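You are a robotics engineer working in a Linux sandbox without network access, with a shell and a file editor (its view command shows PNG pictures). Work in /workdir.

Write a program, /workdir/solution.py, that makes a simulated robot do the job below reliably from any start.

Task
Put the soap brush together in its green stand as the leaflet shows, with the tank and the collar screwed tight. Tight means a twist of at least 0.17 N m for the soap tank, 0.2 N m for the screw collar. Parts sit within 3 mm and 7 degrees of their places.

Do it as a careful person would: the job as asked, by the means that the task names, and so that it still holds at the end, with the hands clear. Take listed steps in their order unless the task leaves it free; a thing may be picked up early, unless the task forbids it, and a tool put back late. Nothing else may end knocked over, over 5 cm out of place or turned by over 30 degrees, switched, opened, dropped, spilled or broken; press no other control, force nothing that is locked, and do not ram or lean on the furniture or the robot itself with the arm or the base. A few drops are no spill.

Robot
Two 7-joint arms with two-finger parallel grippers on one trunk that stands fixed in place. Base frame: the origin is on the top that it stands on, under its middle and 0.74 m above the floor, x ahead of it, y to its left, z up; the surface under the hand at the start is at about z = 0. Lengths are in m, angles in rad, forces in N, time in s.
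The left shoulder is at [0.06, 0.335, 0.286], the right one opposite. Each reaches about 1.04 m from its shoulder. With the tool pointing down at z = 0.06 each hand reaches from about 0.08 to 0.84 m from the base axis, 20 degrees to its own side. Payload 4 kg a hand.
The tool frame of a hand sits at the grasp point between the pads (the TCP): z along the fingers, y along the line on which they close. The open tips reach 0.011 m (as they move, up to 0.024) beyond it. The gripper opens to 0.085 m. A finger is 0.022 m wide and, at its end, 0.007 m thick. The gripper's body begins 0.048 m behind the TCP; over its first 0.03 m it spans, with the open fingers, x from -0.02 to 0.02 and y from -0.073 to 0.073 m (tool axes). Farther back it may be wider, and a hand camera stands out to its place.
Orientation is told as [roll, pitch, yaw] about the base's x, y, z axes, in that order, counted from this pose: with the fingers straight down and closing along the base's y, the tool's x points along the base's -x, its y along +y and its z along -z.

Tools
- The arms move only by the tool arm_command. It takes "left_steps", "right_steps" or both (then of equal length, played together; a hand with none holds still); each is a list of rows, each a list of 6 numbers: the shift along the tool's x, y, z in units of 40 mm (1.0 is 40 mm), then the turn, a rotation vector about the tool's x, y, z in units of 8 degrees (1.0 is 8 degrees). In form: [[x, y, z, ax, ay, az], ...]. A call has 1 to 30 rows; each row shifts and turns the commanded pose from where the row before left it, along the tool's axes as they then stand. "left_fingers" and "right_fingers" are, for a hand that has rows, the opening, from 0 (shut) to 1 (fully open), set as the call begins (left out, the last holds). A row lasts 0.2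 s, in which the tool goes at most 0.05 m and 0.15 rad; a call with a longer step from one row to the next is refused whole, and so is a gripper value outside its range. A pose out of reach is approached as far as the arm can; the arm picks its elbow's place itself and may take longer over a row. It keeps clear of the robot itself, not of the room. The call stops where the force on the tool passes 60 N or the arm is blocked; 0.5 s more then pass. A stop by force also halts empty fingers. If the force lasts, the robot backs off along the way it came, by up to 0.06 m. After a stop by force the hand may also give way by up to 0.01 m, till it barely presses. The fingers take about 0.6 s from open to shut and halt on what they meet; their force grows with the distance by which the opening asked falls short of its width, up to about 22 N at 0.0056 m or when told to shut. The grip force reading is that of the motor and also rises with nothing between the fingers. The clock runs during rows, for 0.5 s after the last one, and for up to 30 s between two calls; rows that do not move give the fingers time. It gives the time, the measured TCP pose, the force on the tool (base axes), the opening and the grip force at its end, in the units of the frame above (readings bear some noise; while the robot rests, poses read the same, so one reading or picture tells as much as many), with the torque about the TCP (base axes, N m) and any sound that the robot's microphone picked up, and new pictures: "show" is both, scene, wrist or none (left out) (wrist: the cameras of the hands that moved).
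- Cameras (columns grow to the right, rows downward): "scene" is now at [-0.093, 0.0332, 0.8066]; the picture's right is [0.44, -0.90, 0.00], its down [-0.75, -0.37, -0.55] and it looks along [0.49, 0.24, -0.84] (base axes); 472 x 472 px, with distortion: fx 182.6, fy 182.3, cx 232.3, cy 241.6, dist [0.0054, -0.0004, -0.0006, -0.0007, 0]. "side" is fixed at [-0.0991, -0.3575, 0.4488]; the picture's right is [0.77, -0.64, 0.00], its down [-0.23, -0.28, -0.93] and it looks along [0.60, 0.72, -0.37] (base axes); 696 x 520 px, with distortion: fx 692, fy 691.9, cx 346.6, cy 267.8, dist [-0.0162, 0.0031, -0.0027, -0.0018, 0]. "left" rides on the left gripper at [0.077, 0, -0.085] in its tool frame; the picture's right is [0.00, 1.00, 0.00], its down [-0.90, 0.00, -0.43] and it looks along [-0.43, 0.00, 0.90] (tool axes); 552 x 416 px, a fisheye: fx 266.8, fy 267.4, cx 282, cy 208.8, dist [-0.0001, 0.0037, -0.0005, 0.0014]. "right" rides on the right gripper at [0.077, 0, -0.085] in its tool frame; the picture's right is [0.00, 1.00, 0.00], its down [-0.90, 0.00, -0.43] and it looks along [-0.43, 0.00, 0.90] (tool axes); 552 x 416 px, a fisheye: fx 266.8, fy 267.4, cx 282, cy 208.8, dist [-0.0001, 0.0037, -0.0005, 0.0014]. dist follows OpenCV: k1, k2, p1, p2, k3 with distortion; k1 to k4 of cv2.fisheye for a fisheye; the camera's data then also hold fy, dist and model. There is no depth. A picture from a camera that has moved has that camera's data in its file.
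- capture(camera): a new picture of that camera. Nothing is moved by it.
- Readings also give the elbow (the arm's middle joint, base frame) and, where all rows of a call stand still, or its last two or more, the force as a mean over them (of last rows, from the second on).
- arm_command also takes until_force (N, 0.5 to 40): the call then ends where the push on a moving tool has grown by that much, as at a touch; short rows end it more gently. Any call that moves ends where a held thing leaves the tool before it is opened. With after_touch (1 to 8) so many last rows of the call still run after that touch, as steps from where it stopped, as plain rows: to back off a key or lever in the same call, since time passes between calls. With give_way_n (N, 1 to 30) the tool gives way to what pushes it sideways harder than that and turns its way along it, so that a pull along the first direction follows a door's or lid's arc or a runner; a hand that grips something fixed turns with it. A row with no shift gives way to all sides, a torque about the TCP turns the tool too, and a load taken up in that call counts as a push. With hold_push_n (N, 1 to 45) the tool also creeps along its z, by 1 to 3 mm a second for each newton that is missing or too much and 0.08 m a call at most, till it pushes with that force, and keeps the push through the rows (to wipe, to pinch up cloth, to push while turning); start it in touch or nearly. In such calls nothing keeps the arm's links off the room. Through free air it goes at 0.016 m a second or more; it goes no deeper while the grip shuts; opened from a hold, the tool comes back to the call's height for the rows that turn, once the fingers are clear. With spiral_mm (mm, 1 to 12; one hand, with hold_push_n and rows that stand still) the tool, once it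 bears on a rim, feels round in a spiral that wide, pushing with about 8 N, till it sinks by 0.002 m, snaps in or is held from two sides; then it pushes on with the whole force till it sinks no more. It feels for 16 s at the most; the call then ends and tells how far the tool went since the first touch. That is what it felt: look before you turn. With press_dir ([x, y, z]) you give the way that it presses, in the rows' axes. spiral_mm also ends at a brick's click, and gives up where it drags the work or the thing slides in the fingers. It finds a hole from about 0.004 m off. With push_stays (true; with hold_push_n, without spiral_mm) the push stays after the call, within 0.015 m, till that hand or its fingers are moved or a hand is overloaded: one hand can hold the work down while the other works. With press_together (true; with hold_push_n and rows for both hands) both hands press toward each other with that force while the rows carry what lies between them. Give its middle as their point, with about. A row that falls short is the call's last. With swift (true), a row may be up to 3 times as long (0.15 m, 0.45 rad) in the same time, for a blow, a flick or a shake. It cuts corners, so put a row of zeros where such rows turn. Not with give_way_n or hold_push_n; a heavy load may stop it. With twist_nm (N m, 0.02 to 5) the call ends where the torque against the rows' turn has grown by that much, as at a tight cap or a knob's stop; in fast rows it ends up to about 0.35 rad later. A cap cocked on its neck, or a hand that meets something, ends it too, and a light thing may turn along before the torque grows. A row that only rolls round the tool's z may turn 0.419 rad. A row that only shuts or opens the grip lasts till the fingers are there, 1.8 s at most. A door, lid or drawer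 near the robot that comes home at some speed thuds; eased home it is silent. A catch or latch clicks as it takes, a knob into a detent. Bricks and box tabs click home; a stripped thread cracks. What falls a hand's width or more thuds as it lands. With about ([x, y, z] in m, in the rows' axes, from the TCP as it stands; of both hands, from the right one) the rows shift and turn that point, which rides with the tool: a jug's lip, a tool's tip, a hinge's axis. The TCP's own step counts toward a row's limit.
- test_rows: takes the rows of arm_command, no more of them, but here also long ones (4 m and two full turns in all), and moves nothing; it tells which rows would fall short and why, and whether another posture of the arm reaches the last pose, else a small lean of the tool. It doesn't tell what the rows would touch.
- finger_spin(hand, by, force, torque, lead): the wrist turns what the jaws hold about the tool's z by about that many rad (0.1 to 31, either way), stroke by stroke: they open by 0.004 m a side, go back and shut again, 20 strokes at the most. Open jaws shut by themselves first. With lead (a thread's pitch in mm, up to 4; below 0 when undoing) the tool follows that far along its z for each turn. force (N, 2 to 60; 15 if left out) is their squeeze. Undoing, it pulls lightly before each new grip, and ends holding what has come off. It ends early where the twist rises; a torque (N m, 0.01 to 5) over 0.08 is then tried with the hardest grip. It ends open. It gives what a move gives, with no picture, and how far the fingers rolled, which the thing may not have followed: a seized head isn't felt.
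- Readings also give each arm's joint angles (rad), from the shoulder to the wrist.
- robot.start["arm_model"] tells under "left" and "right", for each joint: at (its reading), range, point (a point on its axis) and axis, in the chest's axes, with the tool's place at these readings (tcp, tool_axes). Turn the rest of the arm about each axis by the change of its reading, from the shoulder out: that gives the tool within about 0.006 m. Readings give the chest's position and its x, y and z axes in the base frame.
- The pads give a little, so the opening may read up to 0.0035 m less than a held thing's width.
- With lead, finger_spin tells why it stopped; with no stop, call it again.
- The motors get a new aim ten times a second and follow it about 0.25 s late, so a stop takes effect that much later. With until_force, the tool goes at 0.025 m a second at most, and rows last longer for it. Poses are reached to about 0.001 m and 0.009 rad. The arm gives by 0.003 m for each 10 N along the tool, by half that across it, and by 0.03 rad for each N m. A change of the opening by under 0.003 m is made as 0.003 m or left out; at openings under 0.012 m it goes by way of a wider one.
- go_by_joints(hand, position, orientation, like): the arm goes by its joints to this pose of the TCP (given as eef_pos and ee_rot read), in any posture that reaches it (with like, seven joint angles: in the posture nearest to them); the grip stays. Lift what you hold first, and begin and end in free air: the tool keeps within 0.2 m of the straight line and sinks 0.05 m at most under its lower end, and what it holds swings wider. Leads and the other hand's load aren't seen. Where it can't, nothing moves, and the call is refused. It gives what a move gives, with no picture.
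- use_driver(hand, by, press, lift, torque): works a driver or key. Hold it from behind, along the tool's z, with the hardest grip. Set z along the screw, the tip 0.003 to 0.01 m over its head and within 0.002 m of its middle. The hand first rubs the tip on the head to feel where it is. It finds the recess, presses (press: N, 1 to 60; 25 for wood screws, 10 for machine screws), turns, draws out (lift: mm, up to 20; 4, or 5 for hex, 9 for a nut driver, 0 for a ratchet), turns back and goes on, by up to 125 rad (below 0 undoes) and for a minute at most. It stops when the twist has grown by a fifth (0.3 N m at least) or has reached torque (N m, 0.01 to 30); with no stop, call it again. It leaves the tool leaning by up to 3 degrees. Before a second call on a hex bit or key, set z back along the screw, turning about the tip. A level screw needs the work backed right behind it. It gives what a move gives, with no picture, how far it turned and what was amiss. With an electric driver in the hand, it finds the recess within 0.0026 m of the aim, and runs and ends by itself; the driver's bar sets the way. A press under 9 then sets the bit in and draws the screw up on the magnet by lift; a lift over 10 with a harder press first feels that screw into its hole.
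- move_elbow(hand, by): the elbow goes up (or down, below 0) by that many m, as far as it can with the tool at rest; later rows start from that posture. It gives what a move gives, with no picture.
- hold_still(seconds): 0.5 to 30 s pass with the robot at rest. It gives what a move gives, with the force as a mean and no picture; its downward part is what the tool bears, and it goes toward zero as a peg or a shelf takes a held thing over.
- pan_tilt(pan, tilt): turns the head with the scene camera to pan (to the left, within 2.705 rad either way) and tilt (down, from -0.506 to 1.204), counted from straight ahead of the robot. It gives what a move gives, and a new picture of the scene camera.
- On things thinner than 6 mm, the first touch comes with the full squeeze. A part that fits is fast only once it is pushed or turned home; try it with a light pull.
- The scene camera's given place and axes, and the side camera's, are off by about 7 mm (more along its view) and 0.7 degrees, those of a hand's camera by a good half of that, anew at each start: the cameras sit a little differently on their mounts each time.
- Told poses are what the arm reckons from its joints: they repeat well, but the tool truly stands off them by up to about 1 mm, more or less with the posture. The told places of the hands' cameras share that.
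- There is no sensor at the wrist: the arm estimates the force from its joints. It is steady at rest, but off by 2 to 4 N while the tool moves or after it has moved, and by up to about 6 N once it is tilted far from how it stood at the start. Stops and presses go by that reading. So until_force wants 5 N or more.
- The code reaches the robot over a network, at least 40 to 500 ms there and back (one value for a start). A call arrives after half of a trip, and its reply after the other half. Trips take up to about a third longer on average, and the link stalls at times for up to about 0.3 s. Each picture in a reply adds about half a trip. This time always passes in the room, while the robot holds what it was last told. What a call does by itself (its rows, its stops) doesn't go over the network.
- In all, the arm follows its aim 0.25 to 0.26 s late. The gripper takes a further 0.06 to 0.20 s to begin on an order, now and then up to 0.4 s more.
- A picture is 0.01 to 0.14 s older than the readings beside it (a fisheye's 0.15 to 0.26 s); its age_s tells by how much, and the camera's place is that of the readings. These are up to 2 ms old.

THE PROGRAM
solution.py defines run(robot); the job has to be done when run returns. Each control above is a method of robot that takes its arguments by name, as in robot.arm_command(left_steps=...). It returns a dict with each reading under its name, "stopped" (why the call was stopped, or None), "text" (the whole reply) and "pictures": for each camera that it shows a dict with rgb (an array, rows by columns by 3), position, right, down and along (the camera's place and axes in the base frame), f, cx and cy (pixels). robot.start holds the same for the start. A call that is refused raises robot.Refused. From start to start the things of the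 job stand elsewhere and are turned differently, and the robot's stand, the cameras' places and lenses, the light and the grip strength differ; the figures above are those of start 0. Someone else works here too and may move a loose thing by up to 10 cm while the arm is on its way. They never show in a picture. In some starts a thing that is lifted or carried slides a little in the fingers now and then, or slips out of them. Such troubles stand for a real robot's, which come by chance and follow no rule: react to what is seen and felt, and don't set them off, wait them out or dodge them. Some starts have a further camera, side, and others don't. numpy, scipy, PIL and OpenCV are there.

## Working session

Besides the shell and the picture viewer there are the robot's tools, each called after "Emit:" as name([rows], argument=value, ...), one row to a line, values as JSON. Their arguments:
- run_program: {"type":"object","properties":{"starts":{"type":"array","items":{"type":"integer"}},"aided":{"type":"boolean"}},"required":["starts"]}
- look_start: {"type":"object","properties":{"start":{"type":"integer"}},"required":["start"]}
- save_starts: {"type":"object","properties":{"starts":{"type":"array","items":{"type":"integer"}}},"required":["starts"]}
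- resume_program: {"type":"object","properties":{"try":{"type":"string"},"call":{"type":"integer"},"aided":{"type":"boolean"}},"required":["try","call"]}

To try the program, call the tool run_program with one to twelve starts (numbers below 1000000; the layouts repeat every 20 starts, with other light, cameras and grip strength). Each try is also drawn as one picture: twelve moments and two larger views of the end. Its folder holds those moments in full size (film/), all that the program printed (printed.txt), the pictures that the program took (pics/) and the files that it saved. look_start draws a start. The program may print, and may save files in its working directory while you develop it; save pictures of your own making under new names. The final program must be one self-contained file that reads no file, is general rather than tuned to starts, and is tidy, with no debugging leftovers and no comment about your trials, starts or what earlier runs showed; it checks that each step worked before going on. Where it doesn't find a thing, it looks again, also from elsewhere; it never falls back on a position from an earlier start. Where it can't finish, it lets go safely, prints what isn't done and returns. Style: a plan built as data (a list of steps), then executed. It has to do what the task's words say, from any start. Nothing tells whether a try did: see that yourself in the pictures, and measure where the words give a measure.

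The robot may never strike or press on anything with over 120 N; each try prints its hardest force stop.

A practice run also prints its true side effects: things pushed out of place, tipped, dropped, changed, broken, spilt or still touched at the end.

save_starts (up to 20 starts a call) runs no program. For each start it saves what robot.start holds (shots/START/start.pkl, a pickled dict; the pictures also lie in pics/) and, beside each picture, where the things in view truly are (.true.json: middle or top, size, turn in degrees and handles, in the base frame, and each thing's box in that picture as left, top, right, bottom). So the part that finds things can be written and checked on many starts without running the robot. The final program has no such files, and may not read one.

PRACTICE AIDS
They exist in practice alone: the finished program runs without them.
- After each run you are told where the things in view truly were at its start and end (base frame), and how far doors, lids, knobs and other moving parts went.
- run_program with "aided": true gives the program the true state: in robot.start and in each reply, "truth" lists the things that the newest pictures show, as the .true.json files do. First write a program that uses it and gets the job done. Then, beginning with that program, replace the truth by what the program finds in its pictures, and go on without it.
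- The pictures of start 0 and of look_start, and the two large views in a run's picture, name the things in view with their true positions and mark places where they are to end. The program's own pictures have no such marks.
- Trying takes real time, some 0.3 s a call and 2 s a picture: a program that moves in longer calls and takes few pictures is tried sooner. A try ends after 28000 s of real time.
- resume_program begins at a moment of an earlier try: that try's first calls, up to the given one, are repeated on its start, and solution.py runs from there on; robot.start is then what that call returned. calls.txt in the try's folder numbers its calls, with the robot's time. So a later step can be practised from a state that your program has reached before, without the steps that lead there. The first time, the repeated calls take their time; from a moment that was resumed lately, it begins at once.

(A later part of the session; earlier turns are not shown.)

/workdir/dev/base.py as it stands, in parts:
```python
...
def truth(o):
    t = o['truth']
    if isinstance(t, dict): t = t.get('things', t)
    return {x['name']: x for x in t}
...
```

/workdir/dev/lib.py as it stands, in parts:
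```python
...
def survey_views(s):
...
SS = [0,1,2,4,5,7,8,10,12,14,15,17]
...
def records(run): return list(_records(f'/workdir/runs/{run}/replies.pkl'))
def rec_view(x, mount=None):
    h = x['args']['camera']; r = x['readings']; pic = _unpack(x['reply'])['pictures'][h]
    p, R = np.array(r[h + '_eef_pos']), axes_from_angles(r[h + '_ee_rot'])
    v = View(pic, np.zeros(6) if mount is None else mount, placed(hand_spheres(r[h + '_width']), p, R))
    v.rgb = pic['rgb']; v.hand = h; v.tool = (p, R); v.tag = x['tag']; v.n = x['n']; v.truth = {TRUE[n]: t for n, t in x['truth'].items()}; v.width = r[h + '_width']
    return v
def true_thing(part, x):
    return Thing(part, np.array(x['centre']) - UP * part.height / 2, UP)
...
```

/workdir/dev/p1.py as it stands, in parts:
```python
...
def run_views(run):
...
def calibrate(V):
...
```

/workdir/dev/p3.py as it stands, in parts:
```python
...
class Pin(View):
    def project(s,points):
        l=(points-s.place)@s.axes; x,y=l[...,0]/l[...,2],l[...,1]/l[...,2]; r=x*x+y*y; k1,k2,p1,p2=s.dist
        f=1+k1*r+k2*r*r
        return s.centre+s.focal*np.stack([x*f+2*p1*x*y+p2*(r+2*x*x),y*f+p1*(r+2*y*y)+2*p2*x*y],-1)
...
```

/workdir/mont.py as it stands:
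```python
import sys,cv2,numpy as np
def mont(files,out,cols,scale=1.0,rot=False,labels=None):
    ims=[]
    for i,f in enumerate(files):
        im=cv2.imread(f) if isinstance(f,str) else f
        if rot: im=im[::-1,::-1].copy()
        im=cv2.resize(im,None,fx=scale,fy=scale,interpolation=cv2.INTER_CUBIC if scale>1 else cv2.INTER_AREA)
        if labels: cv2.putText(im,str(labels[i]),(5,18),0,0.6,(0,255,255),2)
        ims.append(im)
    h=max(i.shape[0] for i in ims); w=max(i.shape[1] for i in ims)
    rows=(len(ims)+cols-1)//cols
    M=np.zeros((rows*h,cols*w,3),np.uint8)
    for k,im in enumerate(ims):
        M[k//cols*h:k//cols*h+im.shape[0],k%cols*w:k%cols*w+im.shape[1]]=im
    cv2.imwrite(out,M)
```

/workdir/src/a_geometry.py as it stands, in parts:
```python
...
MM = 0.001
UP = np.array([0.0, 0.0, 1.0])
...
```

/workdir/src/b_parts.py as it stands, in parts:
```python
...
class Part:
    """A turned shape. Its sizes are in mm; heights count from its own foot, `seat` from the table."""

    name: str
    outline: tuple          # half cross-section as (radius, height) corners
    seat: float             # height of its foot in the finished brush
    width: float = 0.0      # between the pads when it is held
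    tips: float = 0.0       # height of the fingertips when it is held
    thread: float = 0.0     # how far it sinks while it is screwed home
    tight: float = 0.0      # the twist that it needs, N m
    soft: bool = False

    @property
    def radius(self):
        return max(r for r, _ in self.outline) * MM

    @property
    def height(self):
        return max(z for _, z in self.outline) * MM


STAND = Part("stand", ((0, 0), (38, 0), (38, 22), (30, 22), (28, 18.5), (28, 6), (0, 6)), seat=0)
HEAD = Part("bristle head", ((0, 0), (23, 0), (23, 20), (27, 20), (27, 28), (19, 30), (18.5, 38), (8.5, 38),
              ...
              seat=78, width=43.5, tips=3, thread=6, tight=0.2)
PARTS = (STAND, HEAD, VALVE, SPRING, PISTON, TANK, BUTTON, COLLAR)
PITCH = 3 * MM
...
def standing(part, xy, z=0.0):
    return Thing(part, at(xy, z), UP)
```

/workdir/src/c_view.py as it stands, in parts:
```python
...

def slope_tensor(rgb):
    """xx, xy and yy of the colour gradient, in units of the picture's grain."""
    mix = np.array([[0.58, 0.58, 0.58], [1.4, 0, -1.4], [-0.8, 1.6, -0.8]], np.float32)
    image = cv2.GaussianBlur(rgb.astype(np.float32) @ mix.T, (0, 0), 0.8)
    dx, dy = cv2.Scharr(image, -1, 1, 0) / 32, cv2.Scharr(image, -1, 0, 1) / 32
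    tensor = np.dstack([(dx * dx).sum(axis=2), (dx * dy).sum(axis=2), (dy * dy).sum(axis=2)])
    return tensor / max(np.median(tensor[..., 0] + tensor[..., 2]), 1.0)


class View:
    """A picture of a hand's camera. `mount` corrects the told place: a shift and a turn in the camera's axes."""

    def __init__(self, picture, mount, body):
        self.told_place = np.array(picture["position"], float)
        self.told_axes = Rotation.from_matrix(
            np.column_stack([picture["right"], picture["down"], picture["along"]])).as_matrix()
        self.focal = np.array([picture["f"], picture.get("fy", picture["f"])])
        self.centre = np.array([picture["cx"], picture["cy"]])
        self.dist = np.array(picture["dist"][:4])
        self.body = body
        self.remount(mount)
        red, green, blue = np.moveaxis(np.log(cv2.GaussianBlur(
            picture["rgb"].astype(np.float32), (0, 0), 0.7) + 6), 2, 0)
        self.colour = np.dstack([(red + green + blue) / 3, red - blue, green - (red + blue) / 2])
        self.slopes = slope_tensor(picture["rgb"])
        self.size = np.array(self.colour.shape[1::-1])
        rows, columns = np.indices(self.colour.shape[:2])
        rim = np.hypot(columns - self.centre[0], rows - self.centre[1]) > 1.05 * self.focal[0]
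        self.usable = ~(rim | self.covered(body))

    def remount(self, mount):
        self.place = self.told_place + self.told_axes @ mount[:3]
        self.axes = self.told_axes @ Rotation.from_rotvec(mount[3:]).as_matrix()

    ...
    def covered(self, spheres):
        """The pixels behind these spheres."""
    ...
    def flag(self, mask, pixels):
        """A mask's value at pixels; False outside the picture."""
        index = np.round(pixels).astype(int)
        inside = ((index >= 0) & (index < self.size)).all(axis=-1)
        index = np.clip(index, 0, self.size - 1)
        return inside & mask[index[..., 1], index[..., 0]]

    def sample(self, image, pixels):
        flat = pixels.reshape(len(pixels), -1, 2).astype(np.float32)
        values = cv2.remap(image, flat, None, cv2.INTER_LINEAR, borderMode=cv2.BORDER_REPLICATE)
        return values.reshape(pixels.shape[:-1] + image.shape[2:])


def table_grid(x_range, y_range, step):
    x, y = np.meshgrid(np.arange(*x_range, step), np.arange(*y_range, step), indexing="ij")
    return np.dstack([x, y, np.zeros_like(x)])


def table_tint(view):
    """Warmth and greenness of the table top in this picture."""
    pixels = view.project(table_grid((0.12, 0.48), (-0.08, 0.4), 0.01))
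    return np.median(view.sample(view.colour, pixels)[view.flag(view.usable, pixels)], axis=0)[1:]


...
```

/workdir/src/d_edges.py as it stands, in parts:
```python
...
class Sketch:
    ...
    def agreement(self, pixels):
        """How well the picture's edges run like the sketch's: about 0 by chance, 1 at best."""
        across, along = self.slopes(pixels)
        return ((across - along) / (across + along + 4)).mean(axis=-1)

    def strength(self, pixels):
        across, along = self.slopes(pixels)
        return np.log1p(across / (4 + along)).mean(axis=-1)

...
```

View /workdir/m.png

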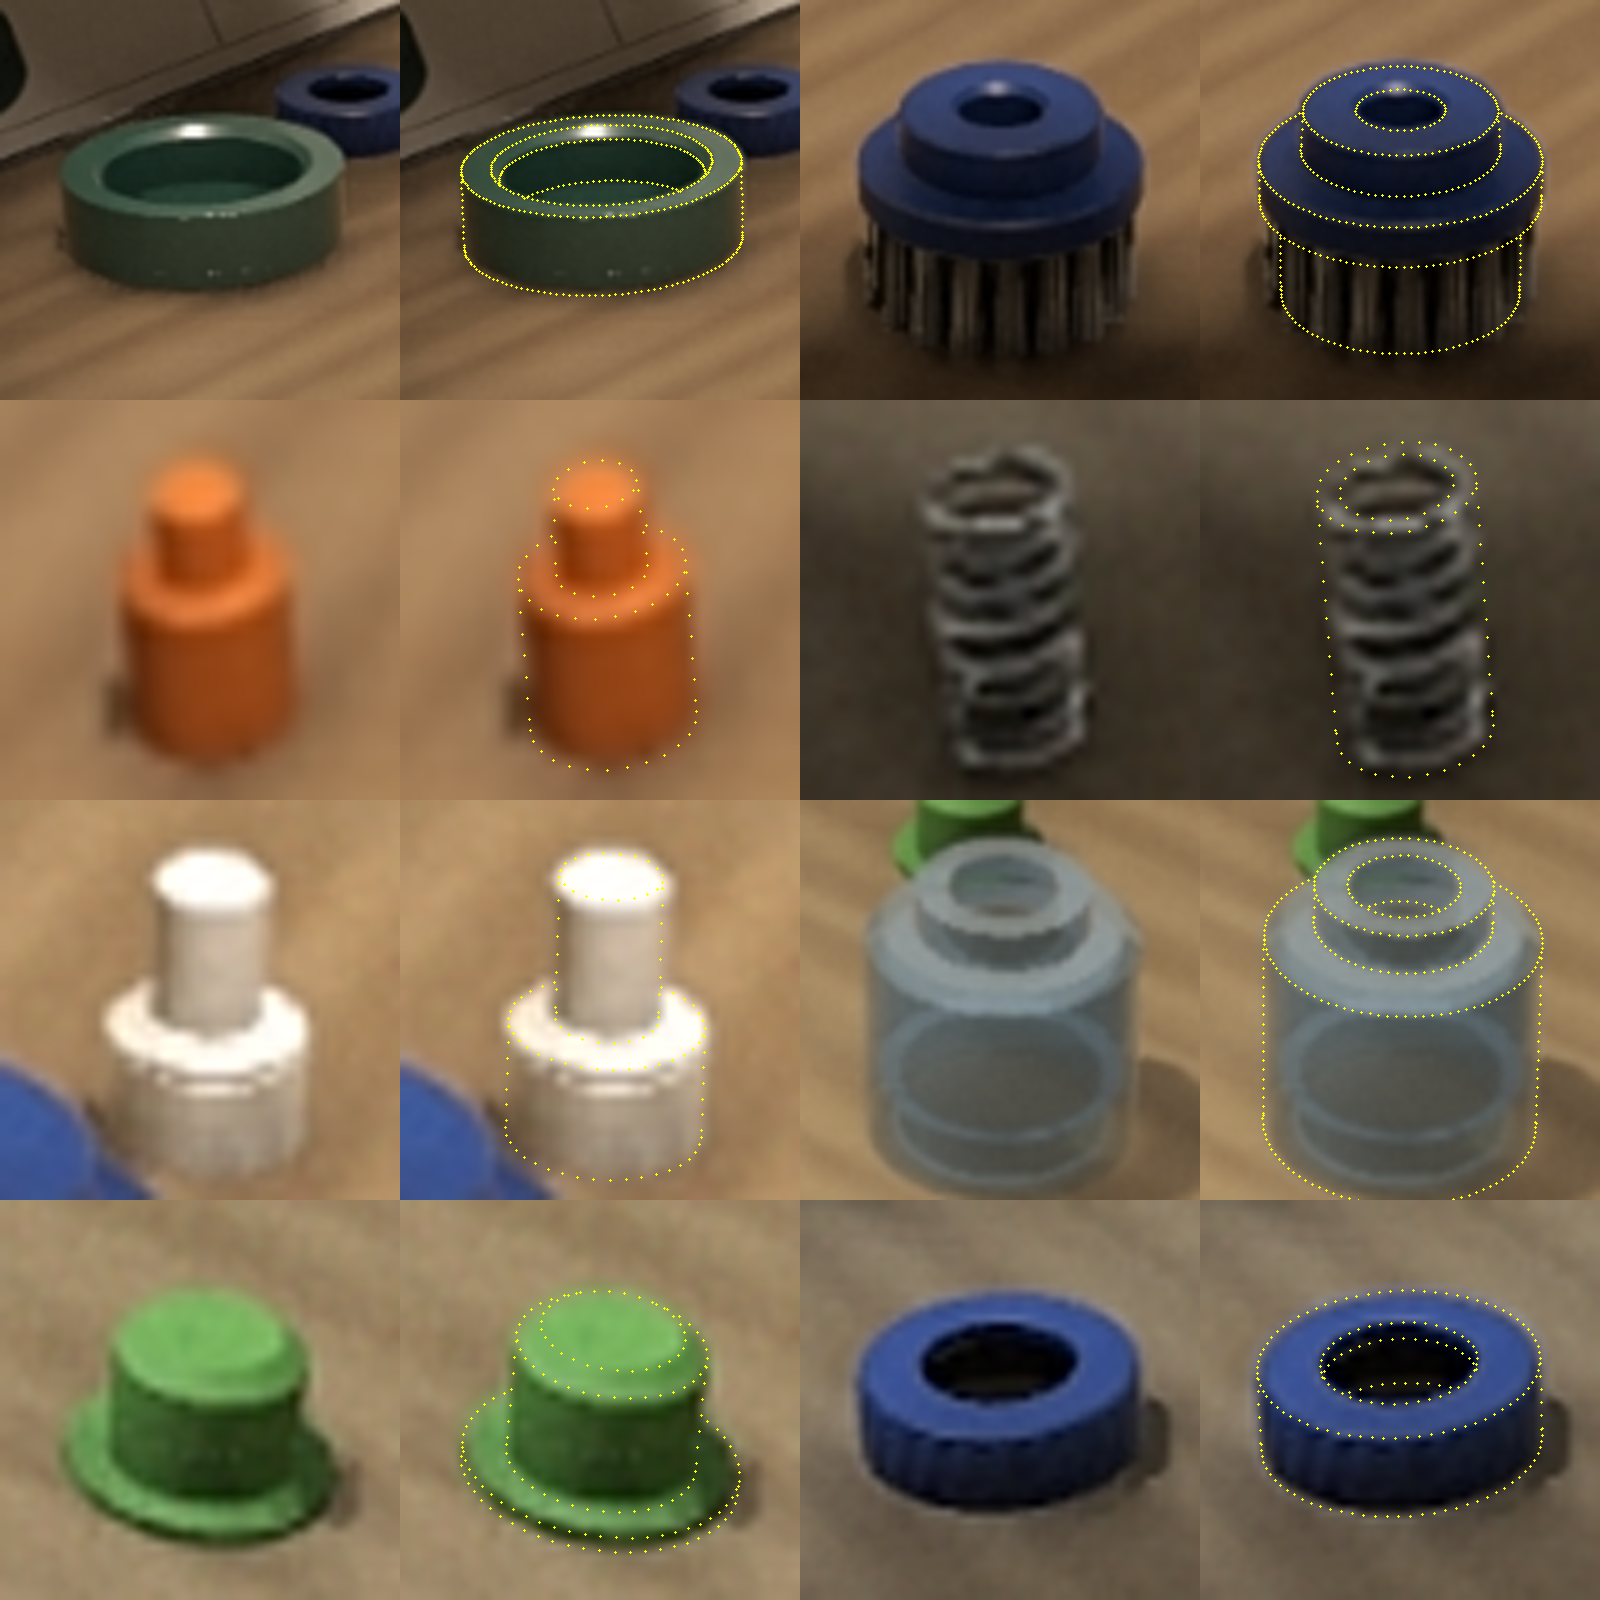

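```bash
cd /workdir && python3 - <<'E'
s=open('src/b_parts.py').read()
a=s.index('STAND = Part'); b=s.index('PARTS = (')
s=s[:a]+'''STAND = Part("stand", ((0, 0), (38, 0), (38, 22), (30, 22), (28, 19), (28, 6), (0, 6)),
             tint=(-0.48, 0.15), seat=0)
HEAD = Part("bristle head", ((0, 0), (25.5, 0), (25.5, 22), (27, 22), (27, 28), (19, 30), (19, 38), (8.3, 38),
                             (7.7, 28), (0, 28)),
            tint=(-0.75, -0.13), seat=6, width=53.4, tips=21)
VALVE = Part("soap valve", ((0, 0), (7.3, 0), (7.3, 16), (3.9, 16), (3.9, 25), (0, 25)),
             tint=(0.5, 0), seat=34, width=13.9, tips=11)
SPRING = Part("pump spring", ((5, 0), (6.8, 0), (6.8, 26), (5, 26)),
              tint=(-0.16, -0.015), seat=50, width=12.9, tips=12)
PISTON = Part("pump piston", ((7.7, 0), (9.7, 0), (9.7, 12), (5.1, 12.5), (5.1, 28), (0, 28), (0, 10), (7.7, 10)),
              tint=(-0.2, -0.015), seat=66, width=19.1, tips=2)
TANK = Part("soap tank", ((21, 0), (26, 0), (26, 41), (16.7, 44), (16.7, 52), (10.5, 52), (10.5, 42), (21, 40)),
            tint=(-0.45, -0.03), seat=34, width=51.6, tips=20, thread=6, tight=0.17)
BUTTON = Part("pump button", ((0, 0), (16.4, 0), (16.4, 2.5), (11.2, 2.5), (11.2, 18), (8.5, 20), (0, 20)),
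              tint=(-0.05, 0.35), seat=86, width=22, tips=7, soft=True)
COLLAR = Part("screw collar", ((19, 0), (22, 0), (22, 14), (12.2, 14), (12.2, 12), (19, 12)),
              tint=(-0.65, -0.13), seat=78, width=43.5, tips=3, thread=6, tight=0.2)
'''+s[b:]
s=s.replace('''    seat: float             # height''','''    tint: tuple             # its warmth and greenness, less those of the table
    seat: float             # height''')
s+='''

def resting_poses(part, xy):
    """Every way in which a part can lie at a place, other than standing."""
    corners = np.array(part.outline) * MM
    hull = corners[ConvexHull(np.vstack([corners, [0, 0], [0, part.height]])).vertices % len(corners)]
'''
s=s[:s.index('\n\ndef resting_poses')]
open('src/b_parts.py','w').write(s)
E
cat > dev/p4.py <<'E'
exec(open('/workdir/dev/p1.py').read().split("if __name__")[0])
import time
def all_surveys():
    for s in SS:
        V,T=survey_views(s); yield f'20/{s}',V,T
    for s in (1,2,3,7):
        V=[v for v in run_views(f'026_start{s}') if v.tag=='survey']
        yield f'26/{s}',V,{p:true_thing(p,t) for p,t in V[-1].truth.items()}
STEP=0.002
def ring_kernel(a,b):
    n=int(b/STEP)+1; r=np.hypot(*np.mgrid[-n:n+1,-n:n+1])*STEP; k=((r>=a)&(r<=b)).astype(np.float32); return k/k.sum()
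def scan(views,part,ground):
    core=ring_kernel(0,0.85*part.radius); ring=ring_kernel(1.25*part.radius+0.004,1.25*part.radius+0.012)
    want=np.array(part.tint)*[1,2.5]; tot=0; wt=0
    P=ground+0.6*part.height*UP
    for v in views:
        px=v.project(P); ok=v.flag(v.usable,px).astype(np.float32)
        c=v.sample(v.colour,px)[...,1:]*np.float32([1,2.5])*ok[...,None]
        a,b=cv2.filter2D(ok,-1,core),cv2.filter2D(ok,-1,ring)
        d=cv2.filter2D(c,-1,core)/(a[...,None]+1e-3)-cv2.filter2D(c,-1,ring)/(b[...,None]+1e-3)
        like=1-np.linalg.norm(d-want,axis=2)/np.linalg.norm(want)
        off=v.place-P; rng=np.linalg.norm(off,axis=2)
        w=(a>0.9)*(b>0.6)*np.clip(off[...,2]/rng-0.45,0,1)/rng**2
        tot=tot+w*np.clip(like,-0.2,0.7); wt=wt+w
    return tot/(wt+1.0)
if __name__=='__main__':
  ground=table_grid((0.05,0.7),(-0.35,0.65),STEP)
  for name,V,T in all_surveys():
    t0=time.time(); out=[]
    for p in PARTS:
        S=scan(V,p,ground); pk=np.argwhere((S==ndimage.maximum_filter(S,9))&(S>0.1)); pk=sorted(pk,key=lambda i:-S[tuple(i)])
        d=[np.linalg.norm(ground[tuple(i)]-T[p].foot) for i in pk]
        k=[i for i,x in enumerate(d) if x<0.012]
        other=[S[tuple(i)] for i in pk if min(np.linalg.norm(ground[tuple(i)]-t.foot)-q.radius for q,t in T.items())>0.006]
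        out.append(f'{p.name.split()[-1][:4]} #{k[0]} {S[tuple(pk[k[0]])]:.2f}/{max(other+[0]):.2f} {d[k[0]]*1000:.0f}' if k else p.name+' NONE')
    print(name,' | '.join(out),round(time.time()-t0,1))
E
python3 dev/p4.py
```

```text
20/0 stan #0 0.60/0.40 5 | head #0 0.62/0.35 3 | valv #0 0.59/0.47 4 | spri #40 0.45/0.62 9 | pist #0 0.65/0.63 1 | tank #0 0.67/0.53 2 | butt #0 0.66/0.55 6 | coll #0 0.63/0.51 3 3.4
20/1 stan #0 0.61/0.41 8 | head #0 0.66/0.33 2 | valv #0 0.57/0.48 1 | spri #12 0.50/0.59 3 | pist #0 0.63/0.59 3 | tank #0 0.65/0.51 4 | butt #0 0.66/0.60 4 | coll #1 0.64/0.43 6 3.3
20/2 stan #0 0.63/0.39 6 | head #0 0.66/0.38 10 | valv #0 0.64/0.53 2 | spri #3 0.61/0.65 2 | pist #1 0.65/0.62 9 | tank #0 0.67/0.54 8 | butt #0 0.66/0.58 8 | coll #1 0.63/0.48 8 3.2
20/4 stan #0 0.61/0.32 8 | head #0 0.60/0.38 7 | valv #0 0.59/0.51 5 | spri #14 0.56/0.63 7 | pist #0 0.66/0.62 1 | tank #0 0.66/0.57 5 | butt #0 0.66/0.53 3 | coll #0 0.65/0.56 4 3.2
20/5 stan #0 0.63/0.36 2 | bristle head NONE | valv #1 0.47/0.50 7 | spri #21 0.49/0.59 8 | pist #7 0.55/0.57 9 | tank #0 0.64/0.53 5 | butt #0 0.65/0.58 3 | coll #0 0.66/0.49 2 3.2
20/7 stan #0 0.65/0.40 4 | bristle head NONE | valv #0 0.62/0.47 2 | spri #3 0.61/0.61 6 | pist #1 0.66/0.60 9 | tank #0 0.66/0.53 10 | butt #0 0.66/0.59 6 | coll #0 0.66/0.47 4 3.2
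20/8 stan #0 0.65/0.34 9 | head #1 0.61/0.41 10 | valv #0 0.63/0.56 4 | spri #2 0.64/0.65 3 | pist #2 0.64/0.65 4 | tank #0 0.67/0.61 8 | butt #0 0.65/0.53 9 | coll #0 0.65/0.56 4 3.3
20/10 stan #0 0.64/0.38 4 | head #0 0.66/0.31 7 | valv #1 0.42/0.46 4 | spri #7 0.53/0.58 2 | pist #1 0.61/0.58 5 | tank #0 0.64/0.51 6 | butt #0 0.66/0.57 6 | coll #1 0.64/0.42 3 3.5
20/12 stan #0 0.65/0.35 4 | head #2 0.64/0.39 9 | valv #0 0.59/0.51 7 | spri #2 0.64/0.65 2 | pist #0 0.65/0.65 1 | tank #0 0.66/0.59 11 | butt #0 0.63/0.52 11 | coll #0 0.66/0.53 7 3.5
20/14 stan #0 0.61/0.41 2 | head #0 0.66/0.34 5 | valv #0 0.59/0.49 5 | spri #5 0.61/0.65 3 | pist #0 0.65/0.62 4 | tank #0 0.67/0.55 8 | butt #0 0.66/0.59 6 | coll #1 0.63/0.46 6 3.5
20/15 stan #0 0.59/0.39 10 | head #0 0.65/0.34 8 | valv #0 0.65/0.49 0 | spri #0 0.64/0.62 6 | pist #0 0.66/0.60 2 | tank #0 0.67/0.53 7 | butt #0 0.66/0.59 4 | coll #1 0.63/0.49 6 3.4
20/17 stan #0 0.57/0.42 6 | head #1 0.63/0.32 9 | valv #0 0.61/0.50 1 | spri #6 0.59/0.63 6 | pist #3 0.63/0.60 9 | tank #0 0.66/0.53 9 | butt #0 0.64/0.61 6 | coll #0 0.66/0.50 5 3.5
26/1 stan #0 0.63/0.43 10 | bristle head NONE | valv #0 0.55/0.42 1 | spri #10 0.52/0.56 5 | pist #0 0.64/0.58 1 | tank #0 0.65/0.54 5 | butt #0 0.66/0.52 3 | coll #1 0.64/0.45 7 4.4
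26/2 stan #0 0.64/0.41 6 | head #0 0.66/0.37 9 | valv #0 0.63/0.46 3 | spri #1 0.61/0.62 2 | pist #0 0.64/0.59 9 | tank #0 0.66/0.61 8 | butt #0 0.65/0.49 4 | coll #1 0.63/0.49 8 4.4
26/3 stan #0 0.66/0.39 7 | head #0 0.64/0.38 10 | valv #8 0.38/0.45 5 | spri #0 0.60/0.60 2 | pist #1 0.62/0.60 5 | tank #0 0.64/0.56 5 | butt #0 0.64/0.53 11 | coll #1 0.61/0.49 5 4.3
26/7 stan #0 0.64/0.43 4 | bristle head NONE | valv #0 0.65/0.43 1 | spri #9 0.55/0.59 2 | pist #2 0.62/0.59 3 | tank #0 0.66/0.61 10 | butt #0 0.66/0.47 4 | coll #0 0.66/0.48 6 4.3
```

```bash
cd /workdir && cat > dev/p5.py <<'E'
exec(open('/workdir/dev/p4.py').read().split("if __name__")[0])
def tints(v):
    if not hasattr(v,'tints'):
        c=v.colour[...,1:]-table_tint(v).astype(np.float32); s=cv2.GaussianBlur(c,(0,0),1.5)
        bare=((np.abs(s[...,0]-0.03)<0.16)&(np.abs(s[...,1])<0.045)&v.usable).astype(np.float32)
        local=cv2.blur(c*bare[...,None],(41,41))/(cv2.blur(bare,(41,41))[...,None]+0.03)
        v.tints=c-local
    return v.tints
def likeness(v,part):
    want=np.float32(part.tint)*np.float32([1,2.5]); c=tints(v)*np.float32([1,2.5])
    m=c@want/(want@want); off=np.abs(c@np.float32([want[1],-want[0]]))/np.linalg.norm(want)
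    return np.clip((m-0.25)/0.45,0,1)*np.clip(2-off/(0.08+0.25*np.abs(m)*np.linalg.norm(want)),0,1)*np.clip(3.5-m,0,1)
def scan(views,part,ground):
    core=ring_kernel(0,0.85*part.radius); ring=ring_kernel(1.25*part.radius+0.004,1.25*part.radius+0.012)
    tot=0; wt=0
    P=ground+0.6*part.height*UP
    for v in views:
        px=v.project(P); ok=v.flag(v.usable,px).astype(np.float32)
        t=tints(v); foreign=np.clip(np.hypot(t[...,0],2.5*t[...,1])/0.1-0.7,0,1)
        l=likeness(v,part)
        c=v.sample(np.dstack([l,0.5*(l+foreign)]).astype(np.float32),px)*ok[...,None]
        a,b=cv2.filter2D(ok,-1,core),cv2.filter2D(ok,-1,ring)
        like=cv2.filter2D(c[...,0],-1,core)/(a+1e-3)*(1-cv2.filter2D(c[...,1],-1,ring)/(b+1e-3))
        off=v.place-P; rng=np.linalg.norm(off,axis=2)
        w=(a>0.9)*(b>0.6)*np.clip(off[...,2]/rng-0.45,0,1)/rng**2
        tot=tot+w*like; wt=wt+w
    return tot/(wt+1.0)
def cal_truth(V,T):
    for v in V: v.things=list(T.values())
    import io,contextlib
    with contextlib.redirect_stdout(io.StringIO()): M=calibrate(V)
    for v in V: v.remount(M[v.hand])
if __name__=='__main__':
  ground=table_grid((0.05,0.7),(-0.35,0.65),STEP)
  for name,V,T in all_surveys():
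    t0=time.time(); out=[]
    for p in sorted(PARTS,key=lambda p:-p.radius):
        if p is PISTON: cal_truth(V,T)
        S=scan(V,p,ground); pk=np.argwhere((S==ndimage.maximum_filter(S,9))&(S>0.1)); pk=sorted(pk,key=lambda i:-S[tuple(i)])
        d=[np.linalg.norm(ground[tuple(i)]-T[p].foot) for i in pk]
        k=[i for i,x in enumerate(d) if x<0.016]
        other=[S[tuple(i)] for i in pk if min(np.linalg.norm(ground[tuple(i)]-t.foot)-q.radius for q,t in T.items())>0.006]
        out.append(f'{p.name.split()[-1][:4]} #{k[0]} {S[tuple(pk[k[0]])]:.2f}/{max(other+[0]):.2f} {d[k[0]]*1000:.0f}' if k else p.name+' NONE')
    print(name,' | '.join(out),round(time.time()-t0,1))
E
python3 dev/p5.py
```

```text
Traceback (most recent call last):
  File "/workdir/dev/p5.py", line 1, in <module>
    exec(open('/workdir/dev/p4.py').read().split("if __name__")[0])
    ~~~~^^^^^^^^^^^^^^^^^^^^^^^^^^^^^^^^^^^^^^^^^^^^^^^^^^^^^^^^^^^
  File "<string>", line 1
    exec(open('/workdir/dev/p1.py').read().split("
                                                 ^
SyntaxError: unterminated string literal (detected at line 1)
```

```bash
cd /workdir && cat >> dev/lib.py <<'E'
def best_offset(sk, reach, step=1.0):
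    g=np.arange(-reach,reach+1e-6,step); G=np.dstack(np.meshgrid(g,g)).reshape(-1,2)
    o=G[np.argmax(sk.strength(sk.pixels+G[:,None]))]
    for st in (0.4,0.12):
        g=np.arange(-3,4)*st; G=o+np.dstack(np.meshgrid(g,g)).reshape(-1,2)
        o=G[np.argmax(sk.strength(sk.pixels+G[:,None]))]
    return o, sk.agreement((sk.pixels+o)[None])[0]
import time
def all_surveys():
    for s in SS:
        V,T=survey_views(s); yield f'20/{s}',V,T
    for s in (1,2,3,7):
        V=[rec_view(x) for x in records(f'026_start{s}') if x['name']=='capture' and x['tag']=='survey']
        yield f'26/{s}',V,{p:true_thing(p,t) for p,t in V[-1].truth.items()}
E
python3 - <<'E'
s=open('dev/p5.py').read().split('\n',1)[1]
s='''exec(open('/workdir/dev/p1.py').read().rsplit("if __name__")[0])
STEP=0.002
def ring_kernel(a,b):
    n=int(b/STEP)+1; r=np.hypot(*np.mgrid[-n:n+1,-n:n+1])*STEP; k=((r>=a)&(r<=b)).astype(np.float32); return k/k.sum()
'''+s
open('dev/p5.py','w').write(s)
E
python3 dev/p5.py
```

```text
20/0 stan #0 0.75/0.44 2 | head #0 0.82/0.32 5 | tank #0 0.80/0.42 4 | coll #0 0.65/0.44 1 | butt #0 0.80/0.37 2 | pist #0 0.88/0.79 2 | valv #0 0.91/0.45 1 | spri #0 0.84/0.73 1 2.9
20/1 stan #0 0.78/0.42 2 | head #0 0.88/0.31 2 | tank #1 0.76/0.43 2 | coll #1 0.65/0.39 4 | butt #0 0.78/0.38 0 | pist #0 0.89/0.76 1 | valv #0 0.90/0.48 1 | spri #0 0.85/0.70 1 2.8
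20/2 stan #0 0.77/0.43 9 | head #0 0.92/0.42 3 | tank #1 0.82/0.44 2 | coll #1 0.70/0.41 3 | butt #0 0.85/0.36 3 | pist #0 0.87/0.79 2 | valv #0 0.86/0.47 0 | spri #0 0.86/0.74 1 2.8
20/4 stan #0 0.75/0.41 2 | head #0 0.82/0.33 1 | tank #0 0.81/0.50 1 | coll #0 0.72/0.46 1 | butt #0 0.80/0.35 1 | pist #0 0.87/0.76 1 | valv #0 0.82/0.37 1 | spri #0 0.81/0.71 2 2.8
20/5 stan #0 0.80/0.41 1 | head #0 0.87/0.42 6 | tank #1 0.80/0.43 2 | coll #1 0.69/0.42 4 | butt #0 0.68/0.39 5 | pist #0 0.89/0.77 1 | valv #0 0.82/0.42 2 | spri #0 0.85/0.76 2 2.9
20/7 stan #0 0.89/0.42 3 | head #0 0.94/0.37 3 | tank #1 0.82/0.43 4 | coll #1 0.71/0.41 4 | butt #0 0.79/0.37 2 | pist #1 0.88/0.71 0 | valv #0 0.86/0.49 1 | spri #0 0.89/0.67 2 3.0
20/8 stan #0 0.90/0.40 1 | head #0 0.79/0.36 6 | tank #0 0.82/0.43 1 | coll #1 0.70/0.49 4 | butt #0 0.86/0.34 2 | pist #1 0.85/0.75 1 | valv #0 0.90/0.32 1 | spri #0 0.88/0.71 1 3.0
20/10 stan #0 0.85/0.43 4 | head #0 0.86/0.29 3 | tank #1 0.73/0.44 1 | coll #1 0.60/0.37 1 | butt #0 0.75/0.40 4 | pist #0 0.87/0.78 3 | valv #0 0.89/0.47 1 | spri #0 0.89/0.75 1 3.0
20/12 stan #0 0.81/0.44 6 | head #0 0.91/0.32 2 | tank #1 0.82/0.44 3 | coll #1 0.67/0.44 1 | butt #0 0.79/0.33 1 | pist #0 0.90/0.76 1 | valv #0 0.79/0.42 1 | spri #1 0.81/0.73 2 2.7
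20/14 stan #0 0.72/0.45 4 | head #0 0.90/0.29 1 | tank #1 0.82/0.44 3 | coll #1 0.67/0.38 2 | butt #0 0.88/0.35 2 | pist #0 0.85/0.75 3 | valv #0 0.88/0.45 1 | spri #1 0.81/0.69 1 2.7
20/15 stan #0 0.79/0.44 6 | head #0 0.89/0.36 2 | tank #1 0.80/0.45 1 | coll #1 0.69/0.41 1 | butt #0 0.81/0.40 3 | pist #0 0.85/0.70 0 | valv #0 0.89/0.41 0 | spri #0 0.88/0.66 0 2.7
20/17 stan #0 0.71/0.44 2 | head #0 0.87/0.31 2 | tank #0 0.82/0.45 2 | coll #0 0.69/0.42 3 | butt #0 0.81/0.38 4 | pist #0 0.87/0.69 1 | valv #0 0.90/0.45 1 | spri #0 0.87/0.64 1 2.8
26/1 stan #0 0.80/0.43 2 | head #0 0.88/0.31 2 | tank #1 0.77/0.39 2 | coll #1 0.65/0.42 4 | butt #0 0.78/0.33 2 | pist #0 0.90/0.72 1 | valv #0 0.89/0.33 1 | spri #0 0.86/0.68 1 3.3
26/2 stan #0 0.83/0.42 6 | head #0 0.92/0.29 1 | tank #1 0.80/0.38 2 | coll #1 0.71/0.45 3 | butt #0 0.87/0.29 1 | pist #0 0.86/0.76 2 | valv #0 0.85/0.29 0 | spri #0 0.82/0.74 1 3.2
26/3 stan #0 0.91/0.39 2 | head #0 0.81/0.31 2 | tank #0 0.82/0.38 1 | coll #1 0.65/0.45 1 | butt #0 0.83/0.33 3 | pist #0 0.88/0.75 1 | valv #0 0.78/0.31 1 | spri #1 0.81/0.74 2 3.3
26/7 stan #0 0.88/0.43 3 | head #0 0.92/0.30 3 | tank #0 0.80/0.38 4 | coll #1 0.71/0.45 4 | butt #0 0.77/0.30 2 | pist #1 0.78/0.68 0 | valv #0 0.78/0.32 2 | spri #0 0.87/0.64 2 3.2
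```

```bash
cd /workdir && python3 - <<'E'
s=open('src/c_view.py').read()
a=s.index('        red, green, blue = np.moveaxis'); b=s.index('    def remount')
s=s[:a]+'''        self.rgb = picture["rgb"]
        self.size = np.array(self.rgb.shape[1::-1])
        rows, columns = np.indices(self.rgb.shape[:2])
        rim = np.hypot(columns - self.centre[0], rows - self.centre[1]) > 1.05 * self.focal[0]
        self.usable = ~(rim | self.covered(body))

    @cached_property
    def slopes(self):
        """xx, xy and yy of the colour gradient, in units of the picture's grain."""
        mix = np.array([[0.58, 0.58, 0.58], [1.4, 0, -1.4], [-0.8, 1.6, -0.8]], np.float32)
        image = cv2.GaussianBlur(self.rgb.astype(np.float32) @ mix.T, (0, 0), 0.8)
        dx, dy = cv2.Scharr(image, -1, 1, 0) / 32, cv2.Scharr(image, -1, 0, 1) / 32
        tensor = np.dstack([(dx * dx).sum(axis=2), (dx * dy).sum(axis=2), (dy * dy).sum(axis=2)])
        return tensor / max(np.median(tensor[..., 0] + tensor[..., 2]), 1.0)

    @cached_property
    def tints(self):
        """Warmth and greenness of each pixel, less those of the table top round it."""
        red, green, blue = np.moveaxis(np.log(cv2.GaussianBlur(self.rgb.astype(np.float32), (0, 0), 0.7) + 6), 2, 0)
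        tints = np.dstack([red - blue, green - (red + blue) / 2])
        pixels = self.project(table_grid((0.12, 0.48), (-0.08, 0.4), 0.01))
        tints -= np.median(self.sample(tints, pixels)[self.flag(self.usable, pixels)], axis=0)
        warmth, greenness = np.moveaxis(cv2.GaussianBlur(tints, (0, 0), 1.5), 2, 0)
        bare = ((np.abs(warmth - 0.03) < 0.16) & (np.abs(greenness) < 0.045) & self.usable).astype(np.float32)
        return tints - cv2.blur(tints * bare[..., None], (41, 41)) / (cv2.blur(bare, (41, 41))[..., None] + 0.03)

'''+s[b:]
a=s.index('def slope_tensor'); b=s.index('class View:'); s=s[:a]+s[b:]
s=s.replace('self.colour.shape','self.rgb.shape')
open('src/c_view.py','w').write(s)
E
grep -n "table_tint" -A6 src/c_view.py | head -40
```

```text
91:def table_tint(view):
92-    """Warmth and greenness of the table top in this picture."""
93-    pixels = view.project(table_grid((0.12, 0.48), (-0.08, 0.4), 0.01))
94-    return np.median(view.sample(view.colour, pixels)[view.flag(view.usable, pixels)], axis=0)[1:]
95-
96-
97-def disc(radius):
--
103:    warmth, greenness = np.moveaxis(cv2.GaussianBlur(view.colour[..., 1:], (0, 0), 1.0) - table_tint(view), 2, 0)
104-    bare = (warmth > -0.09) & (warmth < 0.25) & (np.abs(greenness) < 0.045)
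105-    for thing in things:
106-        bare |= view.silhouette(thing, 0.008)
107-    bare = cv2.morphologyEx((bare & view.usable).astype(np.uint8), cv2.MORPH_OPEN, disc(8))
108-    return cv2.erode(bare, disc(2)) > 0
109-
```

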